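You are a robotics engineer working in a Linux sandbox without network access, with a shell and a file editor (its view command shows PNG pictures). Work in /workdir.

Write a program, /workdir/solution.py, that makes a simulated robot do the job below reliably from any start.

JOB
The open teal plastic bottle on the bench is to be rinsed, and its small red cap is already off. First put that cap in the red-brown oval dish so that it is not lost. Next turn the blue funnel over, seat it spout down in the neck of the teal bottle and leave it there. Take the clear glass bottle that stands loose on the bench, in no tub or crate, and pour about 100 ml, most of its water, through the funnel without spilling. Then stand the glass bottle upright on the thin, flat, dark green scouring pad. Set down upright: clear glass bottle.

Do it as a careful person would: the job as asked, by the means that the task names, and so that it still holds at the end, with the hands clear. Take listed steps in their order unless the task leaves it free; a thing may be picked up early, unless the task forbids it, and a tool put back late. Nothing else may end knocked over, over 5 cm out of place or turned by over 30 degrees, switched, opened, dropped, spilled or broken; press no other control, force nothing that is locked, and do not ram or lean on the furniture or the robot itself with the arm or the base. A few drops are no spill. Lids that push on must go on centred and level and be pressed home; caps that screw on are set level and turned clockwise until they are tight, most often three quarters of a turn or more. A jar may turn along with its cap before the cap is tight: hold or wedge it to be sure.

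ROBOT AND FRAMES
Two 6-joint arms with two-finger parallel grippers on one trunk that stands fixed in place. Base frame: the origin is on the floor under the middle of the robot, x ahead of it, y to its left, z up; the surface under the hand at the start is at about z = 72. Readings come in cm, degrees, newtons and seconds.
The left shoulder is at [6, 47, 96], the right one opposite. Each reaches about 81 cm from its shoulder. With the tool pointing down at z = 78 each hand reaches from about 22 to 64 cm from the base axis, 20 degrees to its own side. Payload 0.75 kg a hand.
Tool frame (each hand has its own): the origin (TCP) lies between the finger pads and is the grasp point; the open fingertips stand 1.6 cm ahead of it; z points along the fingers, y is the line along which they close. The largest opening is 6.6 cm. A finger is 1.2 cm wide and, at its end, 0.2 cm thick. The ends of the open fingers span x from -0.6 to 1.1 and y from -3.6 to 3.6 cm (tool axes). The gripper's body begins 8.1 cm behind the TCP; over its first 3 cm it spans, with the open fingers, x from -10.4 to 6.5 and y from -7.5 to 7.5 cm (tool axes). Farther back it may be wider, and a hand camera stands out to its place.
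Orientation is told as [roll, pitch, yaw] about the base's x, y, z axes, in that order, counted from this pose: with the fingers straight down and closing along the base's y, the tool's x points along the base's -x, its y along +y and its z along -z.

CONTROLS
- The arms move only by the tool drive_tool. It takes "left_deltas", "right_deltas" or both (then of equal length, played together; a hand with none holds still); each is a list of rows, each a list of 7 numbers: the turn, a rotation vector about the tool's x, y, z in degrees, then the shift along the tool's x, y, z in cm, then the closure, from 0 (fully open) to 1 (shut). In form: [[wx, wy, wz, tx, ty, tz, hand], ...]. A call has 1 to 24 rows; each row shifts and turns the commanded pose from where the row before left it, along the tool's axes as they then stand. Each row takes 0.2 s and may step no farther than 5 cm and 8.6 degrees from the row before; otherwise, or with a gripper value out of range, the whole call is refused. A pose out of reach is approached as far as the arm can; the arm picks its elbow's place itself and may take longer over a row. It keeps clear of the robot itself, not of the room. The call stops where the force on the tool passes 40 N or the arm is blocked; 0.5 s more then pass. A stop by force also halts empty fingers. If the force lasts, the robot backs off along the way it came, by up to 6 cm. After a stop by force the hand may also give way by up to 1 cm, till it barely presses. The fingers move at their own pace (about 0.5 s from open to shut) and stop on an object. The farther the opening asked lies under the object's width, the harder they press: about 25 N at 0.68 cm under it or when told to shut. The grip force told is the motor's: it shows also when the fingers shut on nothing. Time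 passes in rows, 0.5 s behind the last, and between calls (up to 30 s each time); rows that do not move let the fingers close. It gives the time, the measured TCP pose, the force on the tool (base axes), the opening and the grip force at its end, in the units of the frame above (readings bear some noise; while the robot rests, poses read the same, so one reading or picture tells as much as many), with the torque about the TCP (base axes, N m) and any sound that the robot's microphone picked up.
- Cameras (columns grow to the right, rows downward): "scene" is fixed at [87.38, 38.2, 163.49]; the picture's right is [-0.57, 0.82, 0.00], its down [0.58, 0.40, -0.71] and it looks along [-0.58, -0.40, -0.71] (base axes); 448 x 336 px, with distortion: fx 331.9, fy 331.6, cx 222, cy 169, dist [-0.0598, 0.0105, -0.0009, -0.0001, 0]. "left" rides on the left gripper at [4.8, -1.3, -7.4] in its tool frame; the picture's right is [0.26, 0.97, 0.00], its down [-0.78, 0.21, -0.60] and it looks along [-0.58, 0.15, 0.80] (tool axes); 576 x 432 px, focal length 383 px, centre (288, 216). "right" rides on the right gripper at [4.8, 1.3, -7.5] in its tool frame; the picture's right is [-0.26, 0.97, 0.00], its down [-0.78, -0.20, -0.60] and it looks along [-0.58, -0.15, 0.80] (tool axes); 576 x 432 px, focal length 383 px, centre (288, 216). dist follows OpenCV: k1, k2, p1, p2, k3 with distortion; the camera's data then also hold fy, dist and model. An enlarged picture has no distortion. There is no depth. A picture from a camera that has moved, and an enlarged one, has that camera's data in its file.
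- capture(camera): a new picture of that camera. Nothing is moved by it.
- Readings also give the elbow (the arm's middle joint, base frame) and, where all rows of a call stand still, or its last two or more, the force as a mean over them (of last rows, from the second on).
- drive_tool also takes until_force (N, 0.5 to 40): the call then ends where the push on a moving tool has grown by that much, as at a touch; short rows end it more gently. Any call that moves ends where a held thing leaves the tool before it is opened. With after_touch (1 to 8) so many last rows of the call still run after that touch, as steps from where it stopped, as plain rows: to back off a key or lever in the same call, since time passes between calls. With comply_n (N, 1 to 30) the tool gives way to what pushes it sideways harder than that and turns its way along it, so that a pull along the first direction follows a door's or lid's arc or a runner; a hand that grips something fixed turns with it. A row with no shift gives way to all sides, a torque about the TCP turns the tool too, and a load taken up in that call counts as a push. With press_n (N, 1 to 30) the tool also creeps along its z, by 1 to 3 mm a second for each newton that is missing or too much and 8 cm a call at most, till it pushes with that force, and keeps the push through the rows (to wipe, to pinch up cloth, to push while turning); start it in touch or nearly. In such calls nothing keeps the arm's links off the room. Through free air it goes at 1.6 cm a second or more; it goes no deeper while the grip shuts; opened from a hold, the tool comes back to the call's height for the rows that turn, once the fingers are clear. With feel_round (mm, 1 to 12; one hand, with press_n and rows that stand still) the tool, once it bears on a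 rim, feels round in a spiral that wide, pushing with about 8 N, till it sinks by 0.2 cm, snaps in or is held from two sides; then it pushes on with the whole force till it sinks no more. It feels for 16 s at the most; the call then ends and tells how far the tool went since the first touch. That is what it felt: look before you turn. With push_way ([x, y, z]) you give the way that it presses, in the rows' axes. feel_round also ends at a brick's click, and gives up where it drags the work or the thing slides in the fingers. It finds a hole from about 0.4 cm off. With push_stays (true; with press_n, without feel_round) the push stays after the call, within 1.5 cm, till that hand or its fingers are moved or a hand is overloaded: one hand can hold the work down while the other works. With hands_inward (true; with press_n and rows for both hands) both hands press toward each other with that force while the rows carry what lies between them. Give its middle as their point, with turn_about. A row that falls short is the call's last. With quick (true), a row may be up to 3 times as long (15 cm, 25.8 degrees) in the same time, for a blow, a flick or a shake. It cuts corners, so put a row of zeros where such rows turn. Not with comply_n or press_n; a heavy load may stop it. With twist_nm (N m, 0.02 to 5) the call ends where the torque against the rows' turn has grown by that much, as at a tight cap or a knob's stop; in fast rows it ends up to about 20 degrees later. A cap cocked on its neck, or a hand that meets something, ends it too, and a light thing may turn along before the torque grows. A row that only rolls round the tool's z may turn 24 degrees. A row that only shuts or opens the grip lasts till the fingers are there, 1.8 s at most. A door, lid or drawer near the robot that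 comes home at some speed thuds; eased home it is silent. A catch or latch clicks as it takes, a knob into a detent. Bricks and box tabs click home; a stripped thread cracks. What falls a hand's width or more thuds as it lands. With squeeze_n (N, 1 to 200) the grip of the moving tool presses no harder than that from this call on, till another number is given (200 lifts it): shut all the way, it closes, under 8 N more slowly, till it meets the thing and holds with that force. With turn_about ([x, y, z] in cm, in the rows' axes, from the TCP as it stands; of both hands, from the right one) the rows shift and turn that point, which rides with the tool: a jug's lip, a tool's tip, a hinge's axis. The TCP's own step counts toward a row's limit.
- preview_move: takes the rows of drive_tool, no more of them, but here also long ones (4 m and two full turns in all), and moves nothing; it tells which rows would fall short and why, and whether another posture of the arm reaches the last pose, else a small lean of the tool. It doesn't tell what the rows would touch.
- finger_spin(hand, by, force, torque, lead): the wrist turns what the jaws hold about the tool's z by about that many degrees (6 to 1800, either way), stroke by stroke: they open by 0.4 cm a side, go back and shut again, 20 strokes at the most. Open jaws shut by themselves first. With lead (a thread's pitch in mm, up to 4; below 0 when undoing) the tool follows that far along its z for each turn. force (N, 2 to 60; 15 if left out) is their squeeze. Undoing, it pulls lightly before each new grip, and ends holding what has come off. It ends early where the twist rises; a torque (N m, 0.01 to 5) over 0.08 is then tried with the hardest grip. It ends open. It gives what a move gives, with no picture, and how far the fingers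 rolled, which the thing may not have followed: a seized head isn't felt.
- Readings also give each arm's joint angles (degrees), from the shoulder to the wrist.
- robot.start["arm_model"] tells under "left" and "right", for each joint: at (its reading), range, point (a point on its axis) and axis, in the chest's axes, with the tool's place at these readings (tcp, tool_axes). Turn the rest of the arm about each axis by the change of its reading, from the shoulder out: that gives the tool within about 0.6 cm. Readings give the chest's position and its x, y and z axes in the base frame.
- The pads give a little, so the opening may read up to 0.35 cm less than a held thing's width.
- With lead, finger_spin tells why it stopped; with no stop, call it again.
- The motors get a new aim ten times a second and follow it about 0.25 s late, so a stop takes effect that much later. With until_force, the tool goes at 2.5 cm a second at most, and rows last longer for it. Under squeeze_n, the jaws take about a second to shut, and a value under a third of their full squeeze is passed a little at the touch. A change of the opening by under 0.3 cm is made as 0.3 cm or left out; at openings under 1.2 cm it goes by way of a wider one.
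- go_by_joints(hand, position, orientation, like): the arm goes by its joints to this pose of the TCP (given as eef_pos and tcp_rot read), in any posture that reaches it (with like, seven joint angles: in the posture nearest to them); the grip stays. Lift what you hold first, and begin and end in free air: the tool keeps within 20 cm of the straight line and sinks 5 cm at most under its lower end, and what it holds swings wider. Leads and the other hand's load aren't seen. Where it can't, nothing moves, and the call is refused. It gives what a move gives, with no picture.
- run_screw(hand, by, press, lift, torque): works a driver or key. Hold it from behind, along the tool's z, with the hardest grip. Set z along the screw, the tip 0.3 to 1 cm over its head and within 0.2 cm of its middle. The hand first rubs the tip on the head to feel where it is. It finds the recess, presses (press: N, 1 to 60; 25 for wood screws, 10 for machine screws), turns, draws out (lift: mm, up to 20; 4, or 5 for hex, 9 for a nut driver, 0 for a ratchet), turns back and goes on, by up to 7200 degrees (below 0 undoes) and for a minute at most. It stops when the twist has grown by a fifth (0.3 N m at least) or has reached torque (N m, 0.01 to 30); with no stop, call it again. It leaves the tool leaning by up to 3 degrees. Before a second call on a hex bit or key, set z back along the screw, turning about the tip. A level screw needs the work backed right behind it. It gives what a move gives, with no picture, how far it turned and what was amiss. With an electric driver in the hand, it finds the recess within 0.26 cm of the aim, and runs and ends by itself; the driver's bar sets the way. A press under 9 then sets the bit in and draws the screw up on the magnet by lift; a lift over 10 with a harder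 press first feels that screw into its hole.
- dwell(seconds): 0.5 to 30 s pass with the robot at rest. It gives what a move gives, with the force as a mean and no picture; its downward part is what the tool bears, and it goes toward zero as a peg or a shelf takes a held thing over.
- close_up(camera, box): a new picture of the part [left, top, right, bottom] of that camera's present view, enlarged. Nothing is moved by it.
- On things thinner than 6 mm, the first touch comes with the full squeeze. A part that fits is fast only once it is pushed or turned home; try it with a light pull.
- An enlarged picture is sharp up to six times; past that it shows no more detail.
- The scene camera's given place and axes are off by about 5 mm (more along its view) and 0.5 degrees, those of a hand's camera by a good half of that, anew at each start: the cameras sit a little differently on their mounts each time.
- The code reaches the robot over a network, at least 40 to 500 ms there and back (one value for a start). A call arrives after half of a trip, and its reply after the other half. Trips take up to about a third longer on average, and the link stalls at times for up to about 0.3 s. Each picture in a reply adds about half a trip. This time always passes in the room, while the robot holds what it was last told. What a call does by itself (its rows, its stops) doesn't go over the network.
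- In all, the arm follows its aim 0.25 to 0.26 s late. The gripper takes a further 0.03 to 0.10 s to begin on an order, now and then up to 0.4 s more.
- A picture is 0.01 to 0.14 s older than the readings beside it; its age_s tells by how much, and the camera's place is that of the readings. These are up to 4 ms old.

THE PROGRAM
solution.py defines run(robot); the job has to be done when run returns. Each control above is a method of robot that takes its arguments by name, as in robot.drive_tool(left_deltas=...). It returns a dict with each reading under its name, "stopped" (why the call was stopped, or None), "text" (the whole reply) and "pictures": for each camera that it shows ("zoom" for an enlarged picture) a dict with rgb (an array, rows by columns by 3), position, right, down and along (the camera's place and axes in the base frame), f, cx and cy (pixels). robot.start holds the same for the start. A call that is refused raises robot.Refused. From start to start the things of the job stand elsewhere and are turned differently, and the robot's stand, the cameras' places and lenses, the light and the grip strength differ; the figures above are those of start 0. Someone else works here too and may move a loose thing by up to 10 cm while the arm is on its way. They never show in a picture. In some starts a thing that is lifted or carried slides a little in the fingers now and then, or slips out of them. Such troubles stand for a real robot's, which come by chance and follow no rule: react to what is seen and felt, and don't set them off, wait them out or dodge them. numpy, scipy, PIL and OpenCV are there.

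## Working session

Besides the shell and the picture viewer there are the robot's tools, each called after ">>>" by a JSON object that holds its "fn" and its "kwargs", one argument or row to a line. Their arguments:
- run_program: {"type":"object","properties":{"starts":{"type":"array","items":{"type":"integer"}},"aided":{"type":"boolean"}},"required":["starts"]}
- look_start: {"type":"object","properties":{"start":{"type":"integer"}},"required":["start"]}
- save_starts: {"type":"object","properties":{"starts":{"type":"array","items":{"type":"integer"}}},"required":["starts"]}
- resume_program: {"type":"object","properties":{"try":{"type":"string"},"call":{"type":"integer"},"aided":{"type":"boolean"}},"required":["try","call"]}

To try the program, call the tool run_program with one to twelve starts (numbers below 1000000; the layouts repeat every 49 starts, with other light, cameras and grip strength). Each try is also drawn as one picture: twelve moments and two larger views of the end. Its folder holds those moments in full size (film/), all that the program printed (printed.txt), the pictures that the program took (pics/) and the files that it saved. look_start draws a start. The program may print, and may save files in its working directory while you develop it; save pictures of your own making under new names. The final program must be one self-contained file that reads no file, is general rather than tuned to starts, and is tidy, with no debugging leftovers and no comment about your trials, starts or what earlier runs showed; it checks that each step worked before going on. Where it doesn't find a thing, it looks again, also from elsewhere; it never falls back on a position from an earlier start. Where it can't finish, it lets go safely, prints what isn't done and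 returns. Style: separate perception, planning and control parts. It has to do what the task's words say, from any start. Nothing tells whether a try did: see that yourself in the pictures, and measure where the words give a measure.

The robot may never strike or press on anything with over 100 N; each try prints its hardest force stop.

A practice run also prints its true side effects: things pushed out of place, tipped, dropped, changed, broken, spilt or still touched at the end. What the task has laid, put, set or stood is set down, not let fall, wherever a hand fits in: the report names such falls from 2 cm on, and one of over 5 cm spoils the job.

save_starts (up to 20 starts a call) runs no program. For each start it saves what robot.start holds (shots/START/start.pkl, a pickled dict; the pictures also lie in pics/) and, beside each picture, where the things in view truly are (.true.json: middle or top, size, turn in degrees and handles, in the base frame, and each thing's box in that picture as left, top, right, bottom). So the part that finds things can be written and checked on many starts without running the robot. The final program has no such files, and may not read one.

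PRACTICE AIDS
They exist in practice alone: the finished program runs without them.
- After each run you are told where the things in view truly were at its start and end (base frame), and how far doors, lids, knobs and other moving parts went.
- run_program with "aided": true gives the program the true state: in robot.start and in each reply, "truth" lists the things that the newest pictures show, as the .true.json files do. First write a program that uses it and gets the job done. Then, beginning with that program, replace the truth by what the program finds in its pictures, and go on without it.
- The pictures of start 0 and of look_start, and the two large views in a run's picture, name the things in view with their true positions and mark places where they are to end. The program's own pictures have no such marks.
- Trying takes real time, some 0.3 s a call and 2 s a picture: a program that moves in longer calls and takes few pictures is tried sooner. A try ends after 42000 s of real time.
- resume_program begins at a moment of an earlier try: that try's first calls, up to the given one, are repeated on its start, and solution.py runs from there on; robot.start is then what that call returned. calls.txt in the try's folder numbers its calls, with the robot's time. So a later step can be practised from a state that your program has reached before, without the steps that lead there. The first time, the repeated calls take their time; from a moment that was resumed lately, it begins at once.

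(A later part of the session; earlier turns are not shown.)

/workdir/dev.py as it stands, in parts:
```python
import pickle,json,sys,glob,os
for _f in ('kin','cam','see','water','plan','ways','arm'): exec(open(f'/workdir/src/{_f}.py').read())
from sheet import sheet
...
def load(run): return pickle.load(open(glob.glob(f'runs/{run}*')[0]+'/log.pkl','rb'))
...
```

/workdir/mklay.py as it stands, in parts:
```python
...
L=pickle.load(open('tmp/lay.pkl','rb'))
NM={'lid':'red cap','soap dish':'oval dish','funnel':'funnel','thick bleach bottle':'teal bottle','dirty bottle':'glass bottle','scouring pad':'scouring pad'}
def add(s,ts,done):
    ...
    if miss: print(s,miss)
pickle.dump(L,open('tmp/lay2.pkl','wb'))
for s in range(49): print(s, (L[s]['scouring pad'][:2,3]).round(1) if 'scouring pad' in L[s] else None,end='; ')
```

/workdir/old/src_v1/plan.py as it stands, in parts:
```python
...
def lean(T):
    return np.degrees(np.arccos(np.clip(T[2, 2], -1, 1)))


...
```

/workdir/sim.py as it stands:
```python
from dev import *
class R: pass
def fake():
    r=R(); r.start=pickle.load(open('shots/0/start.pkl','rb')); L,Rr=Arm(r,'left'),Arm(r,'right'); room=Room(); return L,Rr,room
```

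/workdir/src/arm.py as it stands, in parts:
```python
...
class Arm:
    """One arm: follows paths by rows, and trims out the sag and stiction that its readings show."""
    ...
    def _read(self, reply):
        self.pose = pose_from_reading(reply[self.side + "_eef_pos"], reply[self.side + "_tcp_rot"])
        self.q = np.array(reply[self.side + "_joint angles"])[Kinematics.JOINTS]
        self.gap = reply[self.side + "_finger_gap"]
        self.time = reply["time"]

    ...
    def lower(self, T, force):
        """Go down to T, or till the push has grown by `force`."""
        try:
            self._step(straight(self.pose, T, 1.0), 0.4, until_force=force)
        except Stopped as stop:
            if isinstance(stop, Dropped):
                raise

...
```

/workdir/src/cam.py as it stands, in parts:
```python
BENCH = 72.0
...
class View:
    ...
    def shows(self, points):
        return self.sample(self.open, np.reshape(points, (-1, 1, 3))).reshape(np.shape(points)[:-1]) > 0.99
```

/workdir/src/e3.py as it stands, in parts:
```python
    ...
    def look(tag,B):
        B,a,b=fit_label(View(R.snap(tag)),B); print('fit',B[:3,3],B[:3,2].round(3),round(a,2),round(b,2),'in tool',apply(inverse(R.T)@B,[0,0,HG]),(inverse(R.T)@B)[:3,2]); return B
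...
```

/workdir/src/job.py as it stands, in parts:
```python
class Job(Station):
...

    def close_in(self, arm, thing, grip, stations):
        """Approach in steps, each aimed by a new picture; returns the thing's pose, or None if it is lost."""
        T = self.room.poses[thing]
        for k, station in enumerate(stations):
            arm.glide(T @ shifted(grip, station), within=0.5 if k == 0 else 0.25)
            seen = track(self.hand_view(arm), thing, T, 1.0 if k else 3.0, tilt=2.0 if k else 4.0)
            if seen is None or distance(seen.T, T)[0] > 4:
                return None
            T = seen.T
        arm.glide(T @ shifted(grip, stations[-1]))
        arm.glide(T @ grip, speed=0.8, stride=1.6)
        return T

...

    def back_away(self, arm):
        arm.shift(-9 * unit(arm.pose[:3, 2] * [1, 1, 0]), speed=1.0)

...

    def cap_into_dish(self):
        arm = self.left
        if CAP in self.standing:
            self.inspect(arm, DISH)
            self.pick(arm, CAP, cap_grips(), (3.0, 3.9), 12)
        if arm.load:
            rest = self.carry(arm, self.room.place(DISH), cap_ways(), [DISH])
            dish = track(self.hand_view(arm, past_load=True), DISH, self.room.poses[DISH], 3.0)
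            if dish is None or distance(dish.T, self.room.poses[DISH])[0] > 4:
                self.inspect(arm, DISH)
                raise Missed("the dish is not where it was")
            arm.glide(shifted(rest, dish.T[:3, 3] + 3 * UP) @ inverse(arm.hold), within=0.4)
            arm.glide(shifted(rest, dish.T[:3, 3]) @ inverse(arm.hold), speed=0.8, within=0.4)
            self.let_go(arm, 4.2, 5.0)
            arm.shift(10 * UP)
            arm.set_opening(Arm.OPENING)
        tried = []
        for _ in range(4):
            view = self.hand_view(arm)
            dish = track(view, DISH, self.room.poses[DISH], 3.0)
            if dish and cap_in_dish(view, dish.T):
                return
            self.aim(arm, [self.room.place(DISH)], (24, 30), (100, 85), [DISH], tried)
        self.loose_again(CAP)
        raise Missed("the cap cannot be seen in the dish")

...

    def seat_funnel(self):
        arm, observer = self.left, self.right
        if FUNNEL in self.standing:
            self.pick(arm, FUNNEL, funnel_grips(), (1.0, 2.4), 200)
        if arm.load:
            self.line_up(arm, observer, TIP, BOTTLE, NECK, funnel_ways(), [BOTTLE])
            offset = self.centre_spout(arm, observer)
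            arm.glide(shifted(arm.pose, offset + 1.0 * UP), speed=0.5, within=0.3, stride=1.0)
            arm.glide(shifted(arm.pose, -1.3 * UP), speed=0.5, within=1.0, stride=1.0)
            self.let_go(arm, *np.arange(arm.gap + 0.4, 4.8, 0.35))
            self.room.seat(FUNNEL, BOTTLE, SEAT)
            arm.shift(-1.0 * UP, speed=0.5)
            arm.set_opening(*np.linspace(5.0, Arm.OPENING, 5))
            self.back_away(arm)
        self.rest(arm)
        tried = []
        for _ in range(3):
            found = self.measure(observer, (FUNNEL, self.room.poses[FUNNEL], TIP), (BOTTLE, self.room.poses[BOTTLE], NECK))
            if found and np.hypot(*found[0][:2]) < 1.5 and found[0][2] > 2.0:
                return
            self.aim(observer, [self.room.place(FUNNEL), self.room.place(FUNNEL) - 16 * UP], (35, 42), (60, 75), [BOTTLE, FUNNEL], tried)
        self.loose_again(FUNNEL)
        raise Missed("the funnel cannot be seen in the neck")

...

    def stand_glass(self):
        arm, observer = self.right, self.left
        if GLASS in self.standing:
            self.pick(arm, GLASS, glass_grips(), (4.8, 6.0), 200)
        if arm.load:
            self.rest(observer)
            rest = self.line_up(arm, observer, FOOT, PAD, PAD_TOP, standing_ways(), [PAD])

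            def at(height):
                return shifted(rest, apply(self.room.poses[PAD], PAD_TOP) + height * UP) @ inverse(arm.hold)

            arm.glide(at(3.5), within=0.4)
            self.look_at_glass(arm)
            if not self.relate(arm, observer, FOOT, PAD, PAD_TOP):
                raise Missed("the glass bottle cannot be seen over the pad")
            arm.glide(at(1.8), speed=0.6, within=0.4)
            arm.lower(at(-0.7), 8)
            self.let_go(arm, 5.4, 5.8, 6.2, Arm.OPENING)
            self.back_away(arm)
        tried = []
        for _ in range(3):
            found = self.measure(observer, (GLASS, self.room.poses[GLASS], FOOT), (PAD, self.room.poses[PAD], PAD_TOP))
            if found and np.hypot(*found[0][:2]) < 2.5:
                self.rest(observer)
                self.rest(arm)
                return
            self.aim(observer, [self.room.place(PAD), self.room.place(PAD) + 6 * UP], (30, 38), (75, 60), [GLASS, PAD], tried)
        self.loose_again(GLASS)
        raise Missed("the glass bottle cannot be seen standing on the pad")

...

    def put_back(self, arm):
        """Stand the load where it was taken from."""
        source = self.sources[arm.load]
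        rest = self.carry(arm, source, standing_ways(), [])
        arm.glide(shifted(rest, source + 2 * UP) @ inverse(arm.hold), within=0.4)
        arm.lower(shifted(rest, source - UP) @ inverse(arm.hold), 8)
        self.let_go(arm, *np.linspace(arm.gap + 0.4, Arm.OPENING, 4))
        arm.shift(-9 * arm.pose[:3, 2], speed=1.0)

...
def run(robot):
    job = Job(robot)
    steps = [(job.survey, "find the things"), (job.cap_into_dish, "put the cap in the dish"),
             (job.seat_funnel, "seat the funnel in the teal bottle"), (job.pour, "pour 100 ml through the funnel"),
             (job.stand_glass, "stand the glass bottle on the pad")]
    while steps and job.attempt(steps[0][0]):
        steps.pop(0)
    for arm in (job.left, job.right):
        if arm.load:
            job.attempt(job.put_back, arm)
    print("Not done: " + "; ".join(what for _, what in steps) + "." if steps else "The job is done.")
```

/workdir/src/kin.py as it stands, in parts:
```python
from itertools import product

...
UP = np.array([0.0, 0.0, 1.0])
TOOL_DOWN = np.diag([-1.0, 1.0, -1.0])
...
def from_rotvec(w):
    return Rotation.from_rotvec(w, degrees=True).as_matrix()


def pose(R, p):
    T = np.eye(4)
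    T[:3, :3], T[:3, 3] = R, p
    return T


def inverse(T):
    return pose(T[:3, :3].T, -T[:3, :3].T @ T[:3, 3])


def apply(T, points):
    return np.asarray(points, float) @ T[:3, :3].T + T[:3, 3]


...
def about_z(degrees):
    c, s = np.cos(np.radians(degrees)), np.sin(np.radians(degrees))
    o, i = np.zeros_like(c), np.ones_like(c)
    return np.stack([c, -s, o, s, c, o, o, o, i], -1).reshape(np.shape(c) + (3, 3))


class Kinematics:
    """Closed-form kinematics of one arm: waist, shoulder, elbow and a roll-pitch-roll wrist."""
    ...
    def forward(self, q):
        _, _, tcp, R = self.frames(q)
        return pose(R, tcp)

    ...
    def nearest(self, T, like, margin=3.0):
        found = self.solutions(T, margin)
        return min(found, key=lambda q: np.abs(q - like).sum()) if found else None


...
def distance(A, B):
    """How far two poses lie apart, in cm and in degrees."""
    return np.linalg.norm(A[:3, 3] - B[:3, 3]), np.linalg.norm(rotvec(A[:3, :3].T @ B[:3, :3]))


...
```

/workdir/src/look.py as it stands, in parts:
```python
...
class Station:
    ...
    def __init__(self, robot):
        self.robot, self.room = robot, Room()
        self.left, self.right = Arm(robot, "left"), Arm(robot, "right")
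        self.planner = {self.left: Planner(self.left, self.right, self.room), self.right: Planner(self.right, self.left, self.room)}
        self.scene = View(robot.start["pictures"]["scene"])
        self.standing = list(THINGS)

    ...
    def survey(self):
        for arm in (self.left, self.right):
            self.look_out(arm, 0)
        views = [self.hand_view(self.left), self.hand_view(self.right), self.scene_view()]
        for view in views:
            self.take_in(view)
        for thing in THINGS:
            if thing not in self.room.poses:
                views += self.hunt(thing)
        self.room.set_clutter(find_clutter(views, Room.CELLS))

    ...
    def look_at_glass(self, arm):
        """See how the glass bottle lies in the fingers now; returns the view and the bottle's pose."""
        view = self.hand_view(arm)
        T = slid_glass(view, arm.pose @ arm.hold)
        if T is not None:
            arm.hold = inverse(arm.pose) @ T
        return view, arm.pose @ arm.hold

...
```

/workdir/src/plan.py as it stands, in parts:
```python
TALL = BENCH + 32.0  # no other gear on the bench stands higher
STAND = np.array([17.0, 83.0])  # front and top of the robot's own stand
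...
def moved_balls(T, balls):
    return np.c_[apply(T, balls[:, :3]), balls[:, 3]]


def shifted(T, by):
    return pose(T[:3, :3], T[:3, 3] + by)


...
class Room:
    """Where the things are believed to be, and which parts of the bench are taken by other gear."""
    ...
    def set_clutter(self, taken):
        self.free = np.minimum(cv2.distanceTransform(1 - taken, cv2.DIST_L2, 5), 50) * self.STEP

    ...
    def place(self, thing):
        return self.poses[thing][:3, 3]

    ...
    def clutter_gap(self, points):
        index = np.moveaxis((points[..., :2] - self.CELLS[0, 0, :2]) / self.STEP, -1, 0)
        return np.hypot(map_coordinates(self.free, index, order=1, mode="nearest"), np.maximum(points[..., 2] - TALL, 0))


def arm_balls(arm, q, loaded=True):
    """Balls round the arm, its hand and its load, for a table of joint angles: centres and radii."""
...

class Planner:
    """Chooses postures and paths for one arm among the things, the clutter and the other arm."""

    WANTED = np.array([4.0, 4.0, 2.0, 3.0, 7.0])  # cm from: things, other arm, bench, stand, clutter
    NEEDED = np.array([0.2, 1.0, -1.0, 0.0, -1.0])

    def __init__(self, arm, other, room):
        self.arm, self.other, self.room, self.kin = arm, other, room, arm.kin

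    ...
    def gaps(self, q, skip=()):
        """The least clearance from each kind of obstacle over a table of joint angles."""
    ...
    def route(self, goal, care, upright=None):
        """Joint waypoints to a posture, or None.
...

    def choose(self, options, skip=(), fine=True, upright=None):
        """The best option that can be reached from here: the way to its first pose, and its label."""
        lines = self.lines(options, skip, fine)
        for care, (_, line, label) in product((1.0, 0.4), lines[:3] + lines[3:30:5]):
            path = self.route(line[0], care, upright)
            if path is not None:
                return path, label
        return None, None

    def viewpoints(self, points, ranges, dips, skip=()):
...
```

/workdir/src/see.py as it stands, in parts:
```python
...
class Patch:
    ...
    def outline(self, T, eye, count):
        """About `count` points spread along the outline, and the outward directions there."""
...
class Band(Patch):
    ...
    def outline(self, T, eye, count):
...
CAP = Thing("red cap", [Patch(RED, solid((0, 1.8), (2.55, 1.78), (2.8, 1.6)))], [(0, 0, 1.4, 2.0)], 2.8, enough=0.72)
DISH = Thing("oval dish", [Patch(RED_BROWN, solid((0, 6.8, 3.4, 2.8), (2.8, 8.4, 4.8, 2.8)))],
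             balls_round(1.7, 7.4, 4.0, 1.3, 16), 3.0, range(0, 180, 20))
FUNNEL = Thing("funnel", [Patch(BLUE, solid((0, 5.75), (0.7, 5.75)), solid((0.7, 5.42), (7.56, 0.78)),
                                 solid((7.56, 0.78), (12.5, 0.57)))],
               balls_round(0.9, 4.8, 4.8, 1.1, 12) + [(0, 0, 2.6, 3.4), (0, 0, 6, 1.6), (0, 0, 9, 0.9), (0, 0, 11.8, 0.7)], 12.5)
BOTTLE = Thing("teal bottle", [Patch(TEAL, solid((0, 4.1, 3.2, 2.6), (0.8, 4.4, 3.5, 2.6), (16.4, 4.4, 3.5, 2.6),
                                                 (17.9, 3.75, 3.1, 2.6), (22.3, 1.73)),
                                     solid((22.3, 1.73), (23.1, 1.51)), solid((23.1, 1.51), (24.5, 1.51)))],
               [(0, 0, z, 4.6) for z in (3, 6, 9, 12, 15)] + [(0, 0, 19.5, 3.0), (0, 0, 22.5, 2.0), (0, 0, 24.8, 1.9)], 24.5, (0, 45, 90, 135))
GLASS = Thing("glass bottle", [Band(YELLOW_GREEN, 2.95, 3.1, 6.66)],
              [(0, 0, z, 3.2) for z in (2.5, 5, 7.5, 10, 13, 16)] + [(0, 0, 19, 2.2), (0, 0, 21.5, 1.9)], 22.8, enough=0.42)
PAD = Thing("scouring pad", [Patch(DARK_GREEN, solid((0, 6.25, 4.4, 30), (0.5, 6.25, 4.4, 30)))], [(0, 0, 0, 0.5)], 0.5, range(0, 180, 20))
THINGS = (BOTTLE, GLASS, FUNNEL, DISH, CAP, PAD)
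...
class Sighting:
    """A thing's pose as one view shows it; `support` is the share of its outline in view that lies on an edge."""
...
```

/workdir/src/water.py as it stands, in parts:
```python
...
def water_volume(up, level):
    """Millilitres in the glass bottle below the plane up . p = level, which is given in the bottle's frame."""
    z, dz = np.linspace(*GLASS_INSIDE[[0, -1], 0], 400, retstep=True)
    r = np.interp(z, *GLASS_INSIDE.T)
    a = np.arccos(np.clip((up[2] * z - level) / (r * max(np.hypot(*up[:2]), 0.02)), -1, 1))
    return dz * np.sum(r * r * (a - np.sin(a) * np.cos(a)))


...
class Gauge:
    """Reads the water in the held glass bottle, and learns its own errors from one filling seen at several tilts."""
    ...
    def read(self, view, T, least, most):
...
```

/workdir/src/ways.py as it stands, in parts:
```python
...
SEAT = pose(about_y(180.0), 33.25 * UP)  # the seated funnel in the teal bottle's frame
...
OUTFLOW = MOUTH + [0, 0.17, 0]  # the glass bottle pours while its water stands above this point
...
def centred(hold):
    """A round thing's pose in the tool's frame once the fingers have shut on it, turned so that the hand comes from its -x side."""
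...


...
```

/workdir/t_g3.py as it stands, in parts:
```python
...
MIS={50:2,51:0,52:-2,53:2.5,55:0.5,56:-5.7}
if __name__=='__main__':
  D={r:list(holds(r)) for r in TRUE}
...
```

```bash
cd /workdir && cat > rehearse.py <<'E'
# offline kinematic rehearsal: rehearse.py LAYOUTS|all [v] [seed=N] [move] [err]
import pickle,sys,time,builtins
for _f in ('kin','cam','see','water','plan','ways','arm','look','job'): exec(compile(open(f'/workdir/src/{_f}.py').read(),_f,'exec'))
np.set_printoptions(precision=1,suppress=True,linewidth=170)
def PROBE(*a): pass
LAY=pickle.load(open('tmp/lay2.pkl','rb'))
for s,n,p in ((21,'oval dish',(33,20)),(22,'scouring pad',(66,-13.6)),(27,'glass bottle',(30,-35)),(30,'glass bottle',(33,-30)),(41,'scouring pad',(56,-8.6)),(44,'funnel',(55,12)),(44,'glass bottle',(35,-35))): LAY[s].setdefault(n,pose(about_z(90.),[*p,72]))
START=pickle.load(open('shots/0/start.pkl','rb'))
BLACK=np.zeros((432,576,3),np.uint8)
class Refused(Exception): pass
GRIPS={CAP:(2.3,3.5),FUNNEL:(8.7,1.5),GLASS:(7.8,5.3)}
class Fake:
    Refused=Refused
    def __init__(s,lay,rng,move):
        s.start=START; s.rng=rng; s.t=0; s.n=0
        s.world={t:lay[t.name].copy() for t in THINGS}
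        class D: start=START
        s.arms={k:Arm(D,k) for k in ('left','right')}
        for a in s.arms.values(): a.command=a.pose.copy()
        pad=s.world[PAD][:2,3]
        taken=np.zeros(Room.CELLS.shape[:2],np.uint8); s.low=taken.copy()
        for poly,m in (([(6.5,91.9),(-17.2,100),(-27.4,66.6),(-3.7,58.5)],taken),([(-5,-35.5),(-14,-75),(20,-80),(25,-41)],taken),([(12,-26),(12,28),(50,28),(50,-26)],s.low)):
            P=(np.array(poly)+pad-Room.CELLS[0,0,:2])/2; cv2.fillPoly(m,[np.round(P[:,::-1]).astype(np.int32)],1)
        s.taken=taken|s.low; s.room=Room(); s.room.set_clutter(taken); s.room.poses=s.world
        s.worst=np.full(5,99.); s.where=['']*5; s.short=0; s.seated=False; s.water=132.; s.skip=(); s.move=move; s.log=[]
    def reply(s):
        r={'time':s.t,'stopped':None}
        for k,a in s.arms.items():
            r[k+'_eef_pos']=a.pose[:3,3]; r[k+'_tcp_rot']=Rotation.from_matrix(a.pose[:3,:3]@TOOL_DOWN).as_euler('xyz',degrees=True)
            q=np.zeros(7); q[Kinematics.JOINTS]=a.q; r[k+'_joint angles']=q; r[k+'_finger_gap']=a.gap
        return r
    def drive_tool(s,left_deltas=None,right_deltas=None,**o):
        k='left' if left_deltas else 'right'; a=s.arms[k]; b=s.arms['right' if left_deltas else 'left']; s.n+=1; qs=[]; stop=None
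        for row in left_deltas or right_deltas:
            if np.linalg.norm(row[:3])>8.6 or np.linalg.norm(row[3:6])>5: raise Refused('row too long')
            a.command=a.command@pose(from_rotvec(row[:3]),row[3:6]); s.t+=0.2
            q=a.kin.nearest(a.command,a.q,margin=-1.0)
            if q is None: s.short+=1
            else: a.q=q; a.pose=a.kin.forward(q)
            want=6.6*(1-row[6])
            if a.load is None and row[6]==1.0:
                for t,(h,w) in GRIPS.items():
                    if np.linalg.norm(apply(s.world[t],h*UP)-a.pose[:3,3])<1.6: a.load,a.hold,a.width=t,inverse(a.pose)@s.world[t],w
            if a.load:
                s.world[a.load]=a.pose@a.hold
                if a.load is GLASS and lean(s.world[GLASS])>85:
                    up=s.world[GLASS][2,:3]; s.water=min(s.water,max(water_volume(up,up@OUTFLOW)+5,s.water-4))
                if want>a.width+0.2:
                    T=s.world[a.load]
                    if a.load is FUNNEL and T[2,2]<0: s.seated=True; s.world[FUNNEL]=s.world[BOTTLE]@SEAT
                    else: s.world[a.load]=pose(np.eye(3),[*T[:2,3],72.4])
                    s.log.append((k,a.load.name)); a.load=None
            a.gap=a.width if a.load else want; qs.append(a.q)
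            if o.get('until_force') and a.load and s.world[a.load][2,3]<72.2: stop='force'; a.command=a.pose.copy(); break
        tcp=a.pose[:3,3]
        skip=[t for t,(h,w) in GRIPS.items() if min(np.linalg.norm(apply(s.world[t],h*UP)-a.kin.forward(q)[:3,3]) for q in qs)<8]
        if a.load is CAP or CAP in skip and distance(s.world[CAP],s.world[DISH])[0]<4: skip.append(DISH)
        if (a.load is FUNNEL or FUNNEL in skip) and s.world[FUNNEL][2,2]<-0.9: skip.append(BOTTLE)
        g=Planner(a,b,s.room).gaps(np.array(qs),skip+[PAD])
        for i in range(5):
            if g[i]<s.worst[i]: s.worst[i]=g[i]; s.where[i]=f'{k[0]}:{STEP[0]}'
        s.t+=0.5
        if s.move and s.n>=s.move[1] and all(x.load is not s.move[0] for x in s.arms.values()) and not (s.seated and s.move[0] is FUNNEL):
            t=s.move[0]; s.move=None
            for _ in range(200):
                d=about_z(s.rng.uniform(0,360))[:,0]*s.rng.uniform(4,10); T=shifted(s.world[t],d); B=moved_balls(T,t.balls); O=s.room.balls([t]+([FUNNEL] if t is BOTTLE and s.seated else []))
                A=[arm_balls(x,x.q[None]) for x in s.arms.values()]; O=np.vstack([O]+[np.c_[c[0],r] for c,r in A])
                if (cdist(B[:,:3],O[:,:3])-O[:,3]-B[:,3:]).min()>2 and T[0,3]>23 and T[0,3]<s.world[PAD][0,3]+2 and s.room.clutter_gap(T[None,:3,3]).min()>12:
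                    s.world[t]=T
                    if t is BOTTLE and s.seated: s.world[FUNNEL]=T@SEAT
                    if t is DISH and distance(s.world[CAP],shifted(T,-d))[0]<4: s.world[CAP]=shifted(s.world[CAP],d)
                    s.log.append(('moved',t.name,s.n,d[:2].round(1).tolist())); break
        r=s.reply(); r['stopped']=stop; return r
    def capture(s,camera):
        if camera=='scene': return {'pictures':{'scene':START['pictures']['scene']}}
        a=s.arms[camera]; F=a.pose@a.mount
        return {'pictures':{camera:dict(rgb=BLACK,position=F[:3,3],right=F[:3,0],down=F[:3,1],along=F[:3,2],f=383,cx=288,cy=216)}}
    def close_up(s,camera,box): return {'pictures':{'zoom':START['pictures']['scene']}}
    def sight(s,view,thing):
        T=s.world[thing]; P=thing.patches[0].outline(T,view.eye,40)[0]
        balls=s.room.balls([thing,PAD]+([DISH] if thing is CAP else []))
        for a in s.arms.values():
            if view.hand is None or a.side!=view.hand.side: c,r=arm_balls(a,a.q[None],False); balls=np.vstack([balls,np.c_[c[0],r*0.8]])
        ways=P-view.eye; al=np.clip((balls[:,:3]-view.eye)@ways.T/np.sum(ways**2,1),0,0.97)
        hid=np.any(np.linalg.norm(view.eye+al[...,None]*ways-balls[:,None,:3],axis=-1)<balls[:,3:]*0.9,0); sh=view.shows(P)
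        return Sighting(shifted(T,s.rng.normal(0,0.05,3)),view,0.95*np.sum(sh&~hid)/max(sh.sum(),1),sh.mean())
R=[None]; STEP=['']
def spot(view,thing,places):
    a=R[0].sight(view,thing)
    return a if a.support>0.65 and a.in_view>0.55 and a.T[2,3]<74 and np.linalg.norm(places-a.T[:3,3],axis=1).min()<2 and (view.hand or R[0].rng.random()<0.7) else None
def track(view,thing,T,spread,turns=None,tilt=4.0):
    a=R[0].sight(view,thing)
    return a if a.support>0.5 and a.in_view>0.12 and distance(a.T,T)[0]<1.5*spread and (view.hand or R[0].rng.random()<0.5) else None
def slid_glass(view,T): return T
def cap_in_dish(view,dish):
    a=R[0].sight(view,CAP); return a if a.in_view>0.8 and distance(a.T,dish)[0]<4 else None
def find_clutter(*a): return R[0].taken
Gauge.calibrate=lambda s,*a: 132.
Gauge.read=lambda s,*a: R[0].water
VERB='v' in sys.argv
def _trace(cls,name):
    f=getattr(cls,name)
    def g(self,*a,**k):
        old=STEP[0]; STEP[0]=name+''.join('/'+x.name.split()[0] for x in a if isinstance(x,Thing))
        if VERB: builtins.print(f'[{R[0].t:.0f}s c{R[0].n}]',name,*[getattr(x,'side',getattr(x,'name','')) for x in a])
        try: return f(self,*a,**k)
        finally: STEP[0]=old
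    setattr(cls,name,g)
for _n in ('survey','hunt','inspect','pick','close_in','cap_into_dish','seat_funnel','pour','stand_glass','line_up','recover','put_back','rest','back_away','tip'):
    if _n!='tip' or not VERB: _trace(Job,_n)
_choose=Planner.choose
def _ch(self,options,skip=(),*a,**k):
    p,l=_choose(self,options,skip,*a,**k)
    if VERB: builtins.print('  plan',self.arm.side,None if p is None else (np.round(p[-1]),np.round(self.gaps(p[-1],skip),1)))
    return p,l
Planner.choose=_ch
MSG=[]
def print(*a):
    MSG.append(' '.join(map(str,a)))
    if VERB: builtins.print(*a)
if __name__=='__main__':
  seed=next((int(a[5:]) for a in sys.argv if a.startswith('seed=')),0); bad=0
  for s in (range(49) if sys.argv[1]=='all' else range(*map(int,sys.argv[1].split(':'))) if ':' in sys.argv[1] else map(int,sys.argv[1].split(','))):
    rng=np.random.default_rng(s+1000*seed); MSG.clear(); t0=time.time()
    mv=None
    if 'move' in sys.argv:
        th=[CAP,DISH,FUNNEL,BOTTLE,GLASS,PAD][rng.integers(6)]; mv=(th,int(rng.uniform(*{CAP:(3,12),DISH:(3,25),FUNNEL:(3,45),BOTTLE:(3,62),GLASS:(3,100),PAD:(3,170)}[th])))
    r=R[0]=Fake(LAY[s],rng,mv); run(r)
    ok=MSG[-1]=='The job is done.'; bad+=not ok
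    notes=[m for m in MSG[:-1] if not m.startswith('About')]
    tight=[f'{n} {g:.1f} {w}' for n,g,w,lim in zip(('things','arm','bench','stand','clutter'),r.worst,r.where,(1.0,2,-1,0.5,2)) if g<lim]
    if not ok or notes or tight or r.short or 'q' not in sys.argv:
        builtins.print(f"{s:2d} {'ok ' if ok else 'BAD'} {r.t:.0f}s {''.join(l[0][0] for l in r.log)} {'short %d'%r.short if r.short else ''}",'; '.join(tight),*notes[:3],*[l for l in r.log if l[0]=='moved'],f'({time.time()-t0:.0f})',flush=True)
  builtins.print('bad',bad)
E
python - <<'E'
s=open('/workdir/src/look.py').read()
s=s.replace("find_clutter(views, Room.CELLS)","find_clutter(views, Room.CELLS, self.room.poses)")
open('/workdir/src/look.py','w').write(s)
s=open('/workdir/src/plan.py').read()
s=s.replace("TALL = BENCH + 32.0","TALL = BENCH + 36.0")
open('/workdir/src/plan.py','w').write(s)
E
export OMP_NUM_THREADS=1; (python rehearse.py 0:25 > tmp/r0.txt 2>&1 &); python rehearse.py 25:49 > tmp/r1.txt 2>&1; sleep 8; cat tmp/r0.txt tmp/r1.txt | cut -c1-200
```

```text
 0 ok  359s llr  things 0.7 r:tip (3)
 1 ok  426s llr  things 0.8 r:tip; arm 1.0 l:line_up/teal (4)
 2 BAD 199s llr   Giving up: there is no way to bring the glass bottle to its place. (4)
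 3 ok  363s llr  things 0.8 r:tip (3)
 4 ok  384s llr  things 0.8 r:tip (3)
 5 ok  322s llr  things 0.5 r:tip (3)
 6 BAD 238s llr   Giving up: there is no way to bring the glass bottle to its place. (4)
 7 ok  398s llr  things 0.9 r:tip (3)
 8 BAD 180s llr   Giving up: there is no way to bring the glass bottle to its place. (3)
 9 ok  445s llr  things 0.8 r:tip (3)
10 BAD 109s ll   Giving up: there is no way to bring the funnel to its place. (2)
11 ok  403s llr  things 0.3 r:tip (4)
12 ok  391s llr  things 0.9 r:tip (3)
13 ok  418s llr  things 0.7 r:tip (3)
14 BAD 197s llr   Giving up: there is no way to bring the glass bottle to its place. (3)
15 ok  456s llr  arm 1.2 l:line_up/teal (4)
25 ok  367s llr  things 0.4 r:tip (3)
26 ok  401s llr  things 0.3 r:tip; arm 1.8 r:back_away (3)
27 ok  415s llr   (3)
28 ok  339s llr  things 0.4 r:tip (3)
29 BAD 356s llr  things 0.7 r:tip Giving up: there is no way to bring the glass bottle to its place. (3)
30 ok  365s llr  things 0.6 r:tip (3)
31 ok  439s llr  things 0.4 r:tip Trying again: the glass bottle cannot be seen over the pad. Trying again: the glass bottle cannot be seen over the pad. Trying again: the glass bottle cannot be seen 
32 ok  356s llr  things 0.7 r:tip (3)
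33 ok  380s llr  things 0.5 r:tip (3)
34 ok  396s llr  things 0.6 r:tip (3)
35 ok  445s llr  things 1.0 r:tip (3)
36 ok  364s llr  things 0.5 r:tip (3)
37 ok  372s llr  things 0.5 r:tip (3)
38 ok  416s llr  things 0.6 r:tip (3)
Traceback (most recent call last):
  File "/workdir/rehearse.py", line 128, in <module>
    r=R[0]=Fake(LAY[s],rng,mv); run(r)
                                ~~~^^^
  File "job", line 293, in run
  File "job", line 275, in attempt
  File "/workdir/rehearse.py", line 106, in g
    try: return f(self,*a,**k)
                ~^^^^^^^^^^^^^
  File "job", line 99, in cap_into_dish
    Gauge.read=lambda s,*a: R[0].water
                    ^^^^^^^^^^^^^^^^^^
  File "/workdir/rehearse.py", line 106, in g
    try: return f(self,*a,**k)
                ~^^^^^^^^^^^^^
  File "look", line 113, in inspect
    p,l=_choose(self,options,skip,*a,**k)
                ^^^^^^^^^^^^^^^^^^^^^^
KeyError: <__main__.Thing object at 0x7f783b43fc50>
```

```bash
cd /workdir && export OMP_NUM_THREADS=1; for s in 2 6 8 29; do python rehearse.py $s v | grep -A9 "pick right" | cut -c1-150| head -12; done; python rehearse.py 0 v | grep -A9 "pick right" | cut -c1-150| head -12;  python rehearse.py 39 v 2>&1 | head -20; cat tmp/r0.txt | tail -12 | cut -c1-150; python - <<'E'
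from sim import *
L,Rr,room=fake(); print(Rr.kin.limits, Rr.kin.hand, Rr.kin.fore, Rr.kin.upper, Rr.kin.sign, Rr.kin.shoulder)
E
```

```text
[167s c90] pick right glass bottle   
[167s c90] inspect right glass bottle
  plan right (array([   7.,  -11.,  123.,   14.,   74., -118.]), array([11.1, 46. , 22.2, 15.6, 19.6]))
  plan right (array([   0.,   46.,  103.,   43.,   92., -158.]), array([11.1, 46. ,  4.4, 13.6,  6.4]))
[173s c92] close_in right glass bottle  
[187s c105] line_up right left  funnel   
  plan right None
Giving up: there is no way to bring the glass bottle to its place.
[187s c105] put_back right
  plan right (array([  15.,   28.,  118.,   51.,   91., -153.]), array([ 4.3, 46. ,  7.4,  6.9, 16.7]))
[202s c102] pick right glass bottle   
[202s c102] inspect right glass bottle
  plan right (array([ 34., -56., 151.,   3.,  70., -12.]), array([11.9, 46. , 22.2, 11.2, 36.2]))
  plan right (array([   3.,   54.,   84.,   32.,  106., -158.]), array([13.9, 46. ,  4.4, 17.5,  7. ]))
[212s c105] close_in right glass bottle  
[225s c118] line_up right left  funnel   
  plan right None
Giving up: there is no way to bring the glass bottle to its place.
[225s c118] put_back right
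  plan right (array([  12.,   31.,  111.,   39.,   99., -156.]), array([11.5, 46. ,  7.4,  8.2, 16.1]))
[144s c83] pick right glass bottle   
[144s c83] inspect right glass bottle
  plan right (array([ 34., -65., 153.,   7.,  78., -27.]), array([11.9, 46. , 22.2, 11.2, 31.7]))
  plan right (array([  18.,   53.,   85.,   26.,  108., -162.]), array([ 9. , 46. ,  4.4, 13.7,  7.5]))
[154s c86] close_in right glass bottle  
[167s c99] line_up right left  funnel   
  plan right None
Giving up: there is no way to bring the glass bottle to its place.
[167s c99] put_back right
  plan right (array([  25.,   30.,  115.,   33.,  100., -160.]), array([10.3, 46. ,  7.3,  2.1, 14.2]))
[142s c84] pick right glass bottle   
[142s c84] inspect right glass bottle
  plan right (array([ 32., -18., 130.,  -1.,  53.,   3.]), array([11.8, 46. , 22.2, 16.1, 20.6]))
  plan right (array([ 66.,  51.,  91., -60.,  88., 145.]), array([ 8.1, 46. ,  4.4,  4.8, 27. ]))
[151s c87] close_in right glass bottle  
[178s c112] line_up right left  funnel   
  plan right (array([ 56.,   6.,  88., -70.,  76.,  89.]), array([ 9. , 46. , 36.1, 35.5, 19.3]))
  plan left (array([52., -0., 67.,  5., 73., -8.]), array([22.2, 18. , 48.7, 39. , 32.1]))
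About 98 ml are poured.
[336s c203] stand_glass
[139s c86] pick right glass bottle   
[139s c86] inspect right glass bottle
  plan right (array([ 25., -50., 149.,   5.,  67., -21.]), array([11.9, 46. , 22.2, 11.2, 32.9]))
  plan right (array([ -16.,   43.,  112.,   48.,   86., -161.]), array([32.5, 46. ,  4.4, 13.6,  8.6]))
[148s c89] close_in right glass bottle  
[175s c114] line_up right left  funnel   
  plan right (array([  48.,   -4.,   99.,  121.,  -31., -114.]), array([ 9.1, 46. , 36.1, 36. , 25.4]))
  plan left (array([ 55., -15.,  83.,   3.,  72.,  -4.]), array([20.7, 25.8, 48.7, 38.4, 30.9]))
About 95 ml are poured.
[320s c206] stand_glass
[0s c0] survey
  plan left (array([ 63.,   3.,  68.,   0., 109.,  63.]), array([46. , 46. , 42.1, 31.5,  6.1]))
  plan right (array([ 39., -11.,  84.,   0., 108.,  -6.]), array([46. , 30.3, 42.1, 32.3,  6.1]))
[6s c2] hunt oval dish
  plan left (array([ 63.,   3.,  68.,   0., 109.,  63.]), array([26.8, 30.3, 42.1, 31.5,  6.1]))
  plan right (array([ 39., -11.,  84.,   0., 108.,  -6.]), array([22.6, 30.3, 42.1, 32.3,  6.1]))
  plan left (array([ 24.,  -5.,  75.,   8., 103., -49.]), array([41. , 42.9, 43.3, 35.6,  7.3]))
  plan right (array([ 48.,  -8.,  78.,  -1., 100.,   3.]), array([19.6, 37.4, 43.3, 33.5,  7.3]))
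  plan left (array([  20.,  -13.,   82.,  -10.,  110., -103.]), array([46. , 44.9, 44.6, 36. ,  8.6]))
[21s c7] cap_into_dish
[21s c7] inspect left oval dish
  plan left (array([ 23., -23., 139.,  17.,  62., -89.]), array([18.3, 46. , 19.7,  9.3,  6.3]))
[24s c8] pick left red cap   
[24s c8] inspect left red cap
  plan left (array([ 48.,  15.,  98.,  16.,  63., -79.]), array([13.9, 26.6, 18.7, 13.3, 17.9]))
  plan left (array([  51.,   24.,  120.,   84.,   28., -119.]), array([ 8. , 30.8,  8.1,  4.3, 17. ]))
[31s c10] close_in left red cap  
  plan left (array([  35.,   17.,  123.,   41.,   67., -141.]), array([20.3, 41.6, 10.3,  3.1, 10.5]))
[49s c24] inspect left oval dish
  plan left (array([ 30., -14., 126.,  16.,  69., -96.]), array([18.8, 41.9, 21.1, 13.4,  9.3]))
14 BAD 197s llr   Giving up: there is no way to bring the glass bottle to its place. (3)
15 ok  456s llr  arm 1.2 l:line_up/teal (4)
16 ok  372s llr  things 0.1 r:tip (3)
17 ok  445s llr  things 0.7 r:tip (4)
18 ok  380s llr  things 0.7 r:tip (3)
19 ok  370s llr  things 0.9 r:tip (3)
20 ok  331s llr  things 0.9 r:tip (3)
21 ok  396s llr   (3)
22 ok  382s llr  things 0.8 r:tip (3)
23 ok  350s llr   (3)
24 ok  429s llr  things 0.8 r:tip (4)
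bad 5
[[-175.  175.]
 [-104.   70.]
 [   2.  178.]
 [-175.  175.]
 [-105.  126.]
 [-175.  175.]] 19.970212818086353 29.994314460809367 [ 5.95 -0.   30.  ] [1. 1. 1. 1. 1. 1.] [  5.99 -46.99  95.99]
```

```bash
cd /workdir && cp -r src old/src_v2 && python - <<'E'
def sub(f,a,b):
    s=open('src/'+f).read(); assert s.count(a)==1,(f,a,s.count(a)); open('src/'+f,'w').write(s.replace(a,b))
sub('kin.py','from itertools import product','from copy import copy\nfrom itertools import product')
sub('plan.py','''    def choose(self, options, skip=(), fine=True, upright=None):
        """The best option that can be reached from here: the way to its first pose, and its label."""
        lines = self.lines(options, skip, fine)
        for care, (_, line, label) in product((1.0, 0.4), lines[:3] + lines[3:30:5]):
            path = self.route(line[0], care, upright)
            if path is not None:
                return path, label
        return None, None
''','''    def choose(self, options, skip=(), fine=True, then=None):
        """The best option that can be reached from here, and after which `then` sees a way on, as a Plan; or None."""
        unlike = []
        for cost, line, label in self.lines(options, skip, fine):
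            if len(unlike) < 10 and all(np.abs(line[0] - other[0]).max() > 18 for _, other, _ in unlike):
                unlike.append((cost, line, label))
        leans = (30, 50) if self.arm.load is GLASS else (None,)
        for care, upright, (cost, line, label) in product((1.0, 0.4), leans, unlike):
            path = self.route(line[0], care, upright)
            sequel = then(line[-1], label) if then and path is not None else Plan(0.0, None, None)
            if path is not None and sequel:
                return Plan(cost + sequel.cost, path, label)
        return None

    def holding(self, thing, grip, q):
        """A planner for this arm as it would be at q, with a thing in this grip."""
        arm = copy(self.arm)
        arm.q, arm.load, arm.hold = q, thing, centred(inverse(grip))
        return Planner(arm, self.other, self.room)

    def placings(self, place, ways):
        """Options that take the load along these ways about a place."""
        return [(cost, [shifted(T, place) @ inverse(self.arm.hold) for T in keys], label) for cost, keys, label in ways]

    def pickings(self, thing, grips):
        """Options that take up a thing by these grips."""
        T = self.room.poses[thing]
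        return [(cost, [T @ shifted(grip, stations[0]), T @ grip, shifted(T @ grip, 7 * UP)], (grip, stations)) for cost, grip, stations in grips]
''')
sub('plan.py','''class Planner:''','''Plan = namedtuple("Plan", "cost path label")


class Planner:''')
sub('kin.py','from copy import copy','from collections import namedtuple\nfrom copy import copy')
E
sed -n 1,200p src/ways.py | head -30 >/dev/null
```

```text
(no output)
```

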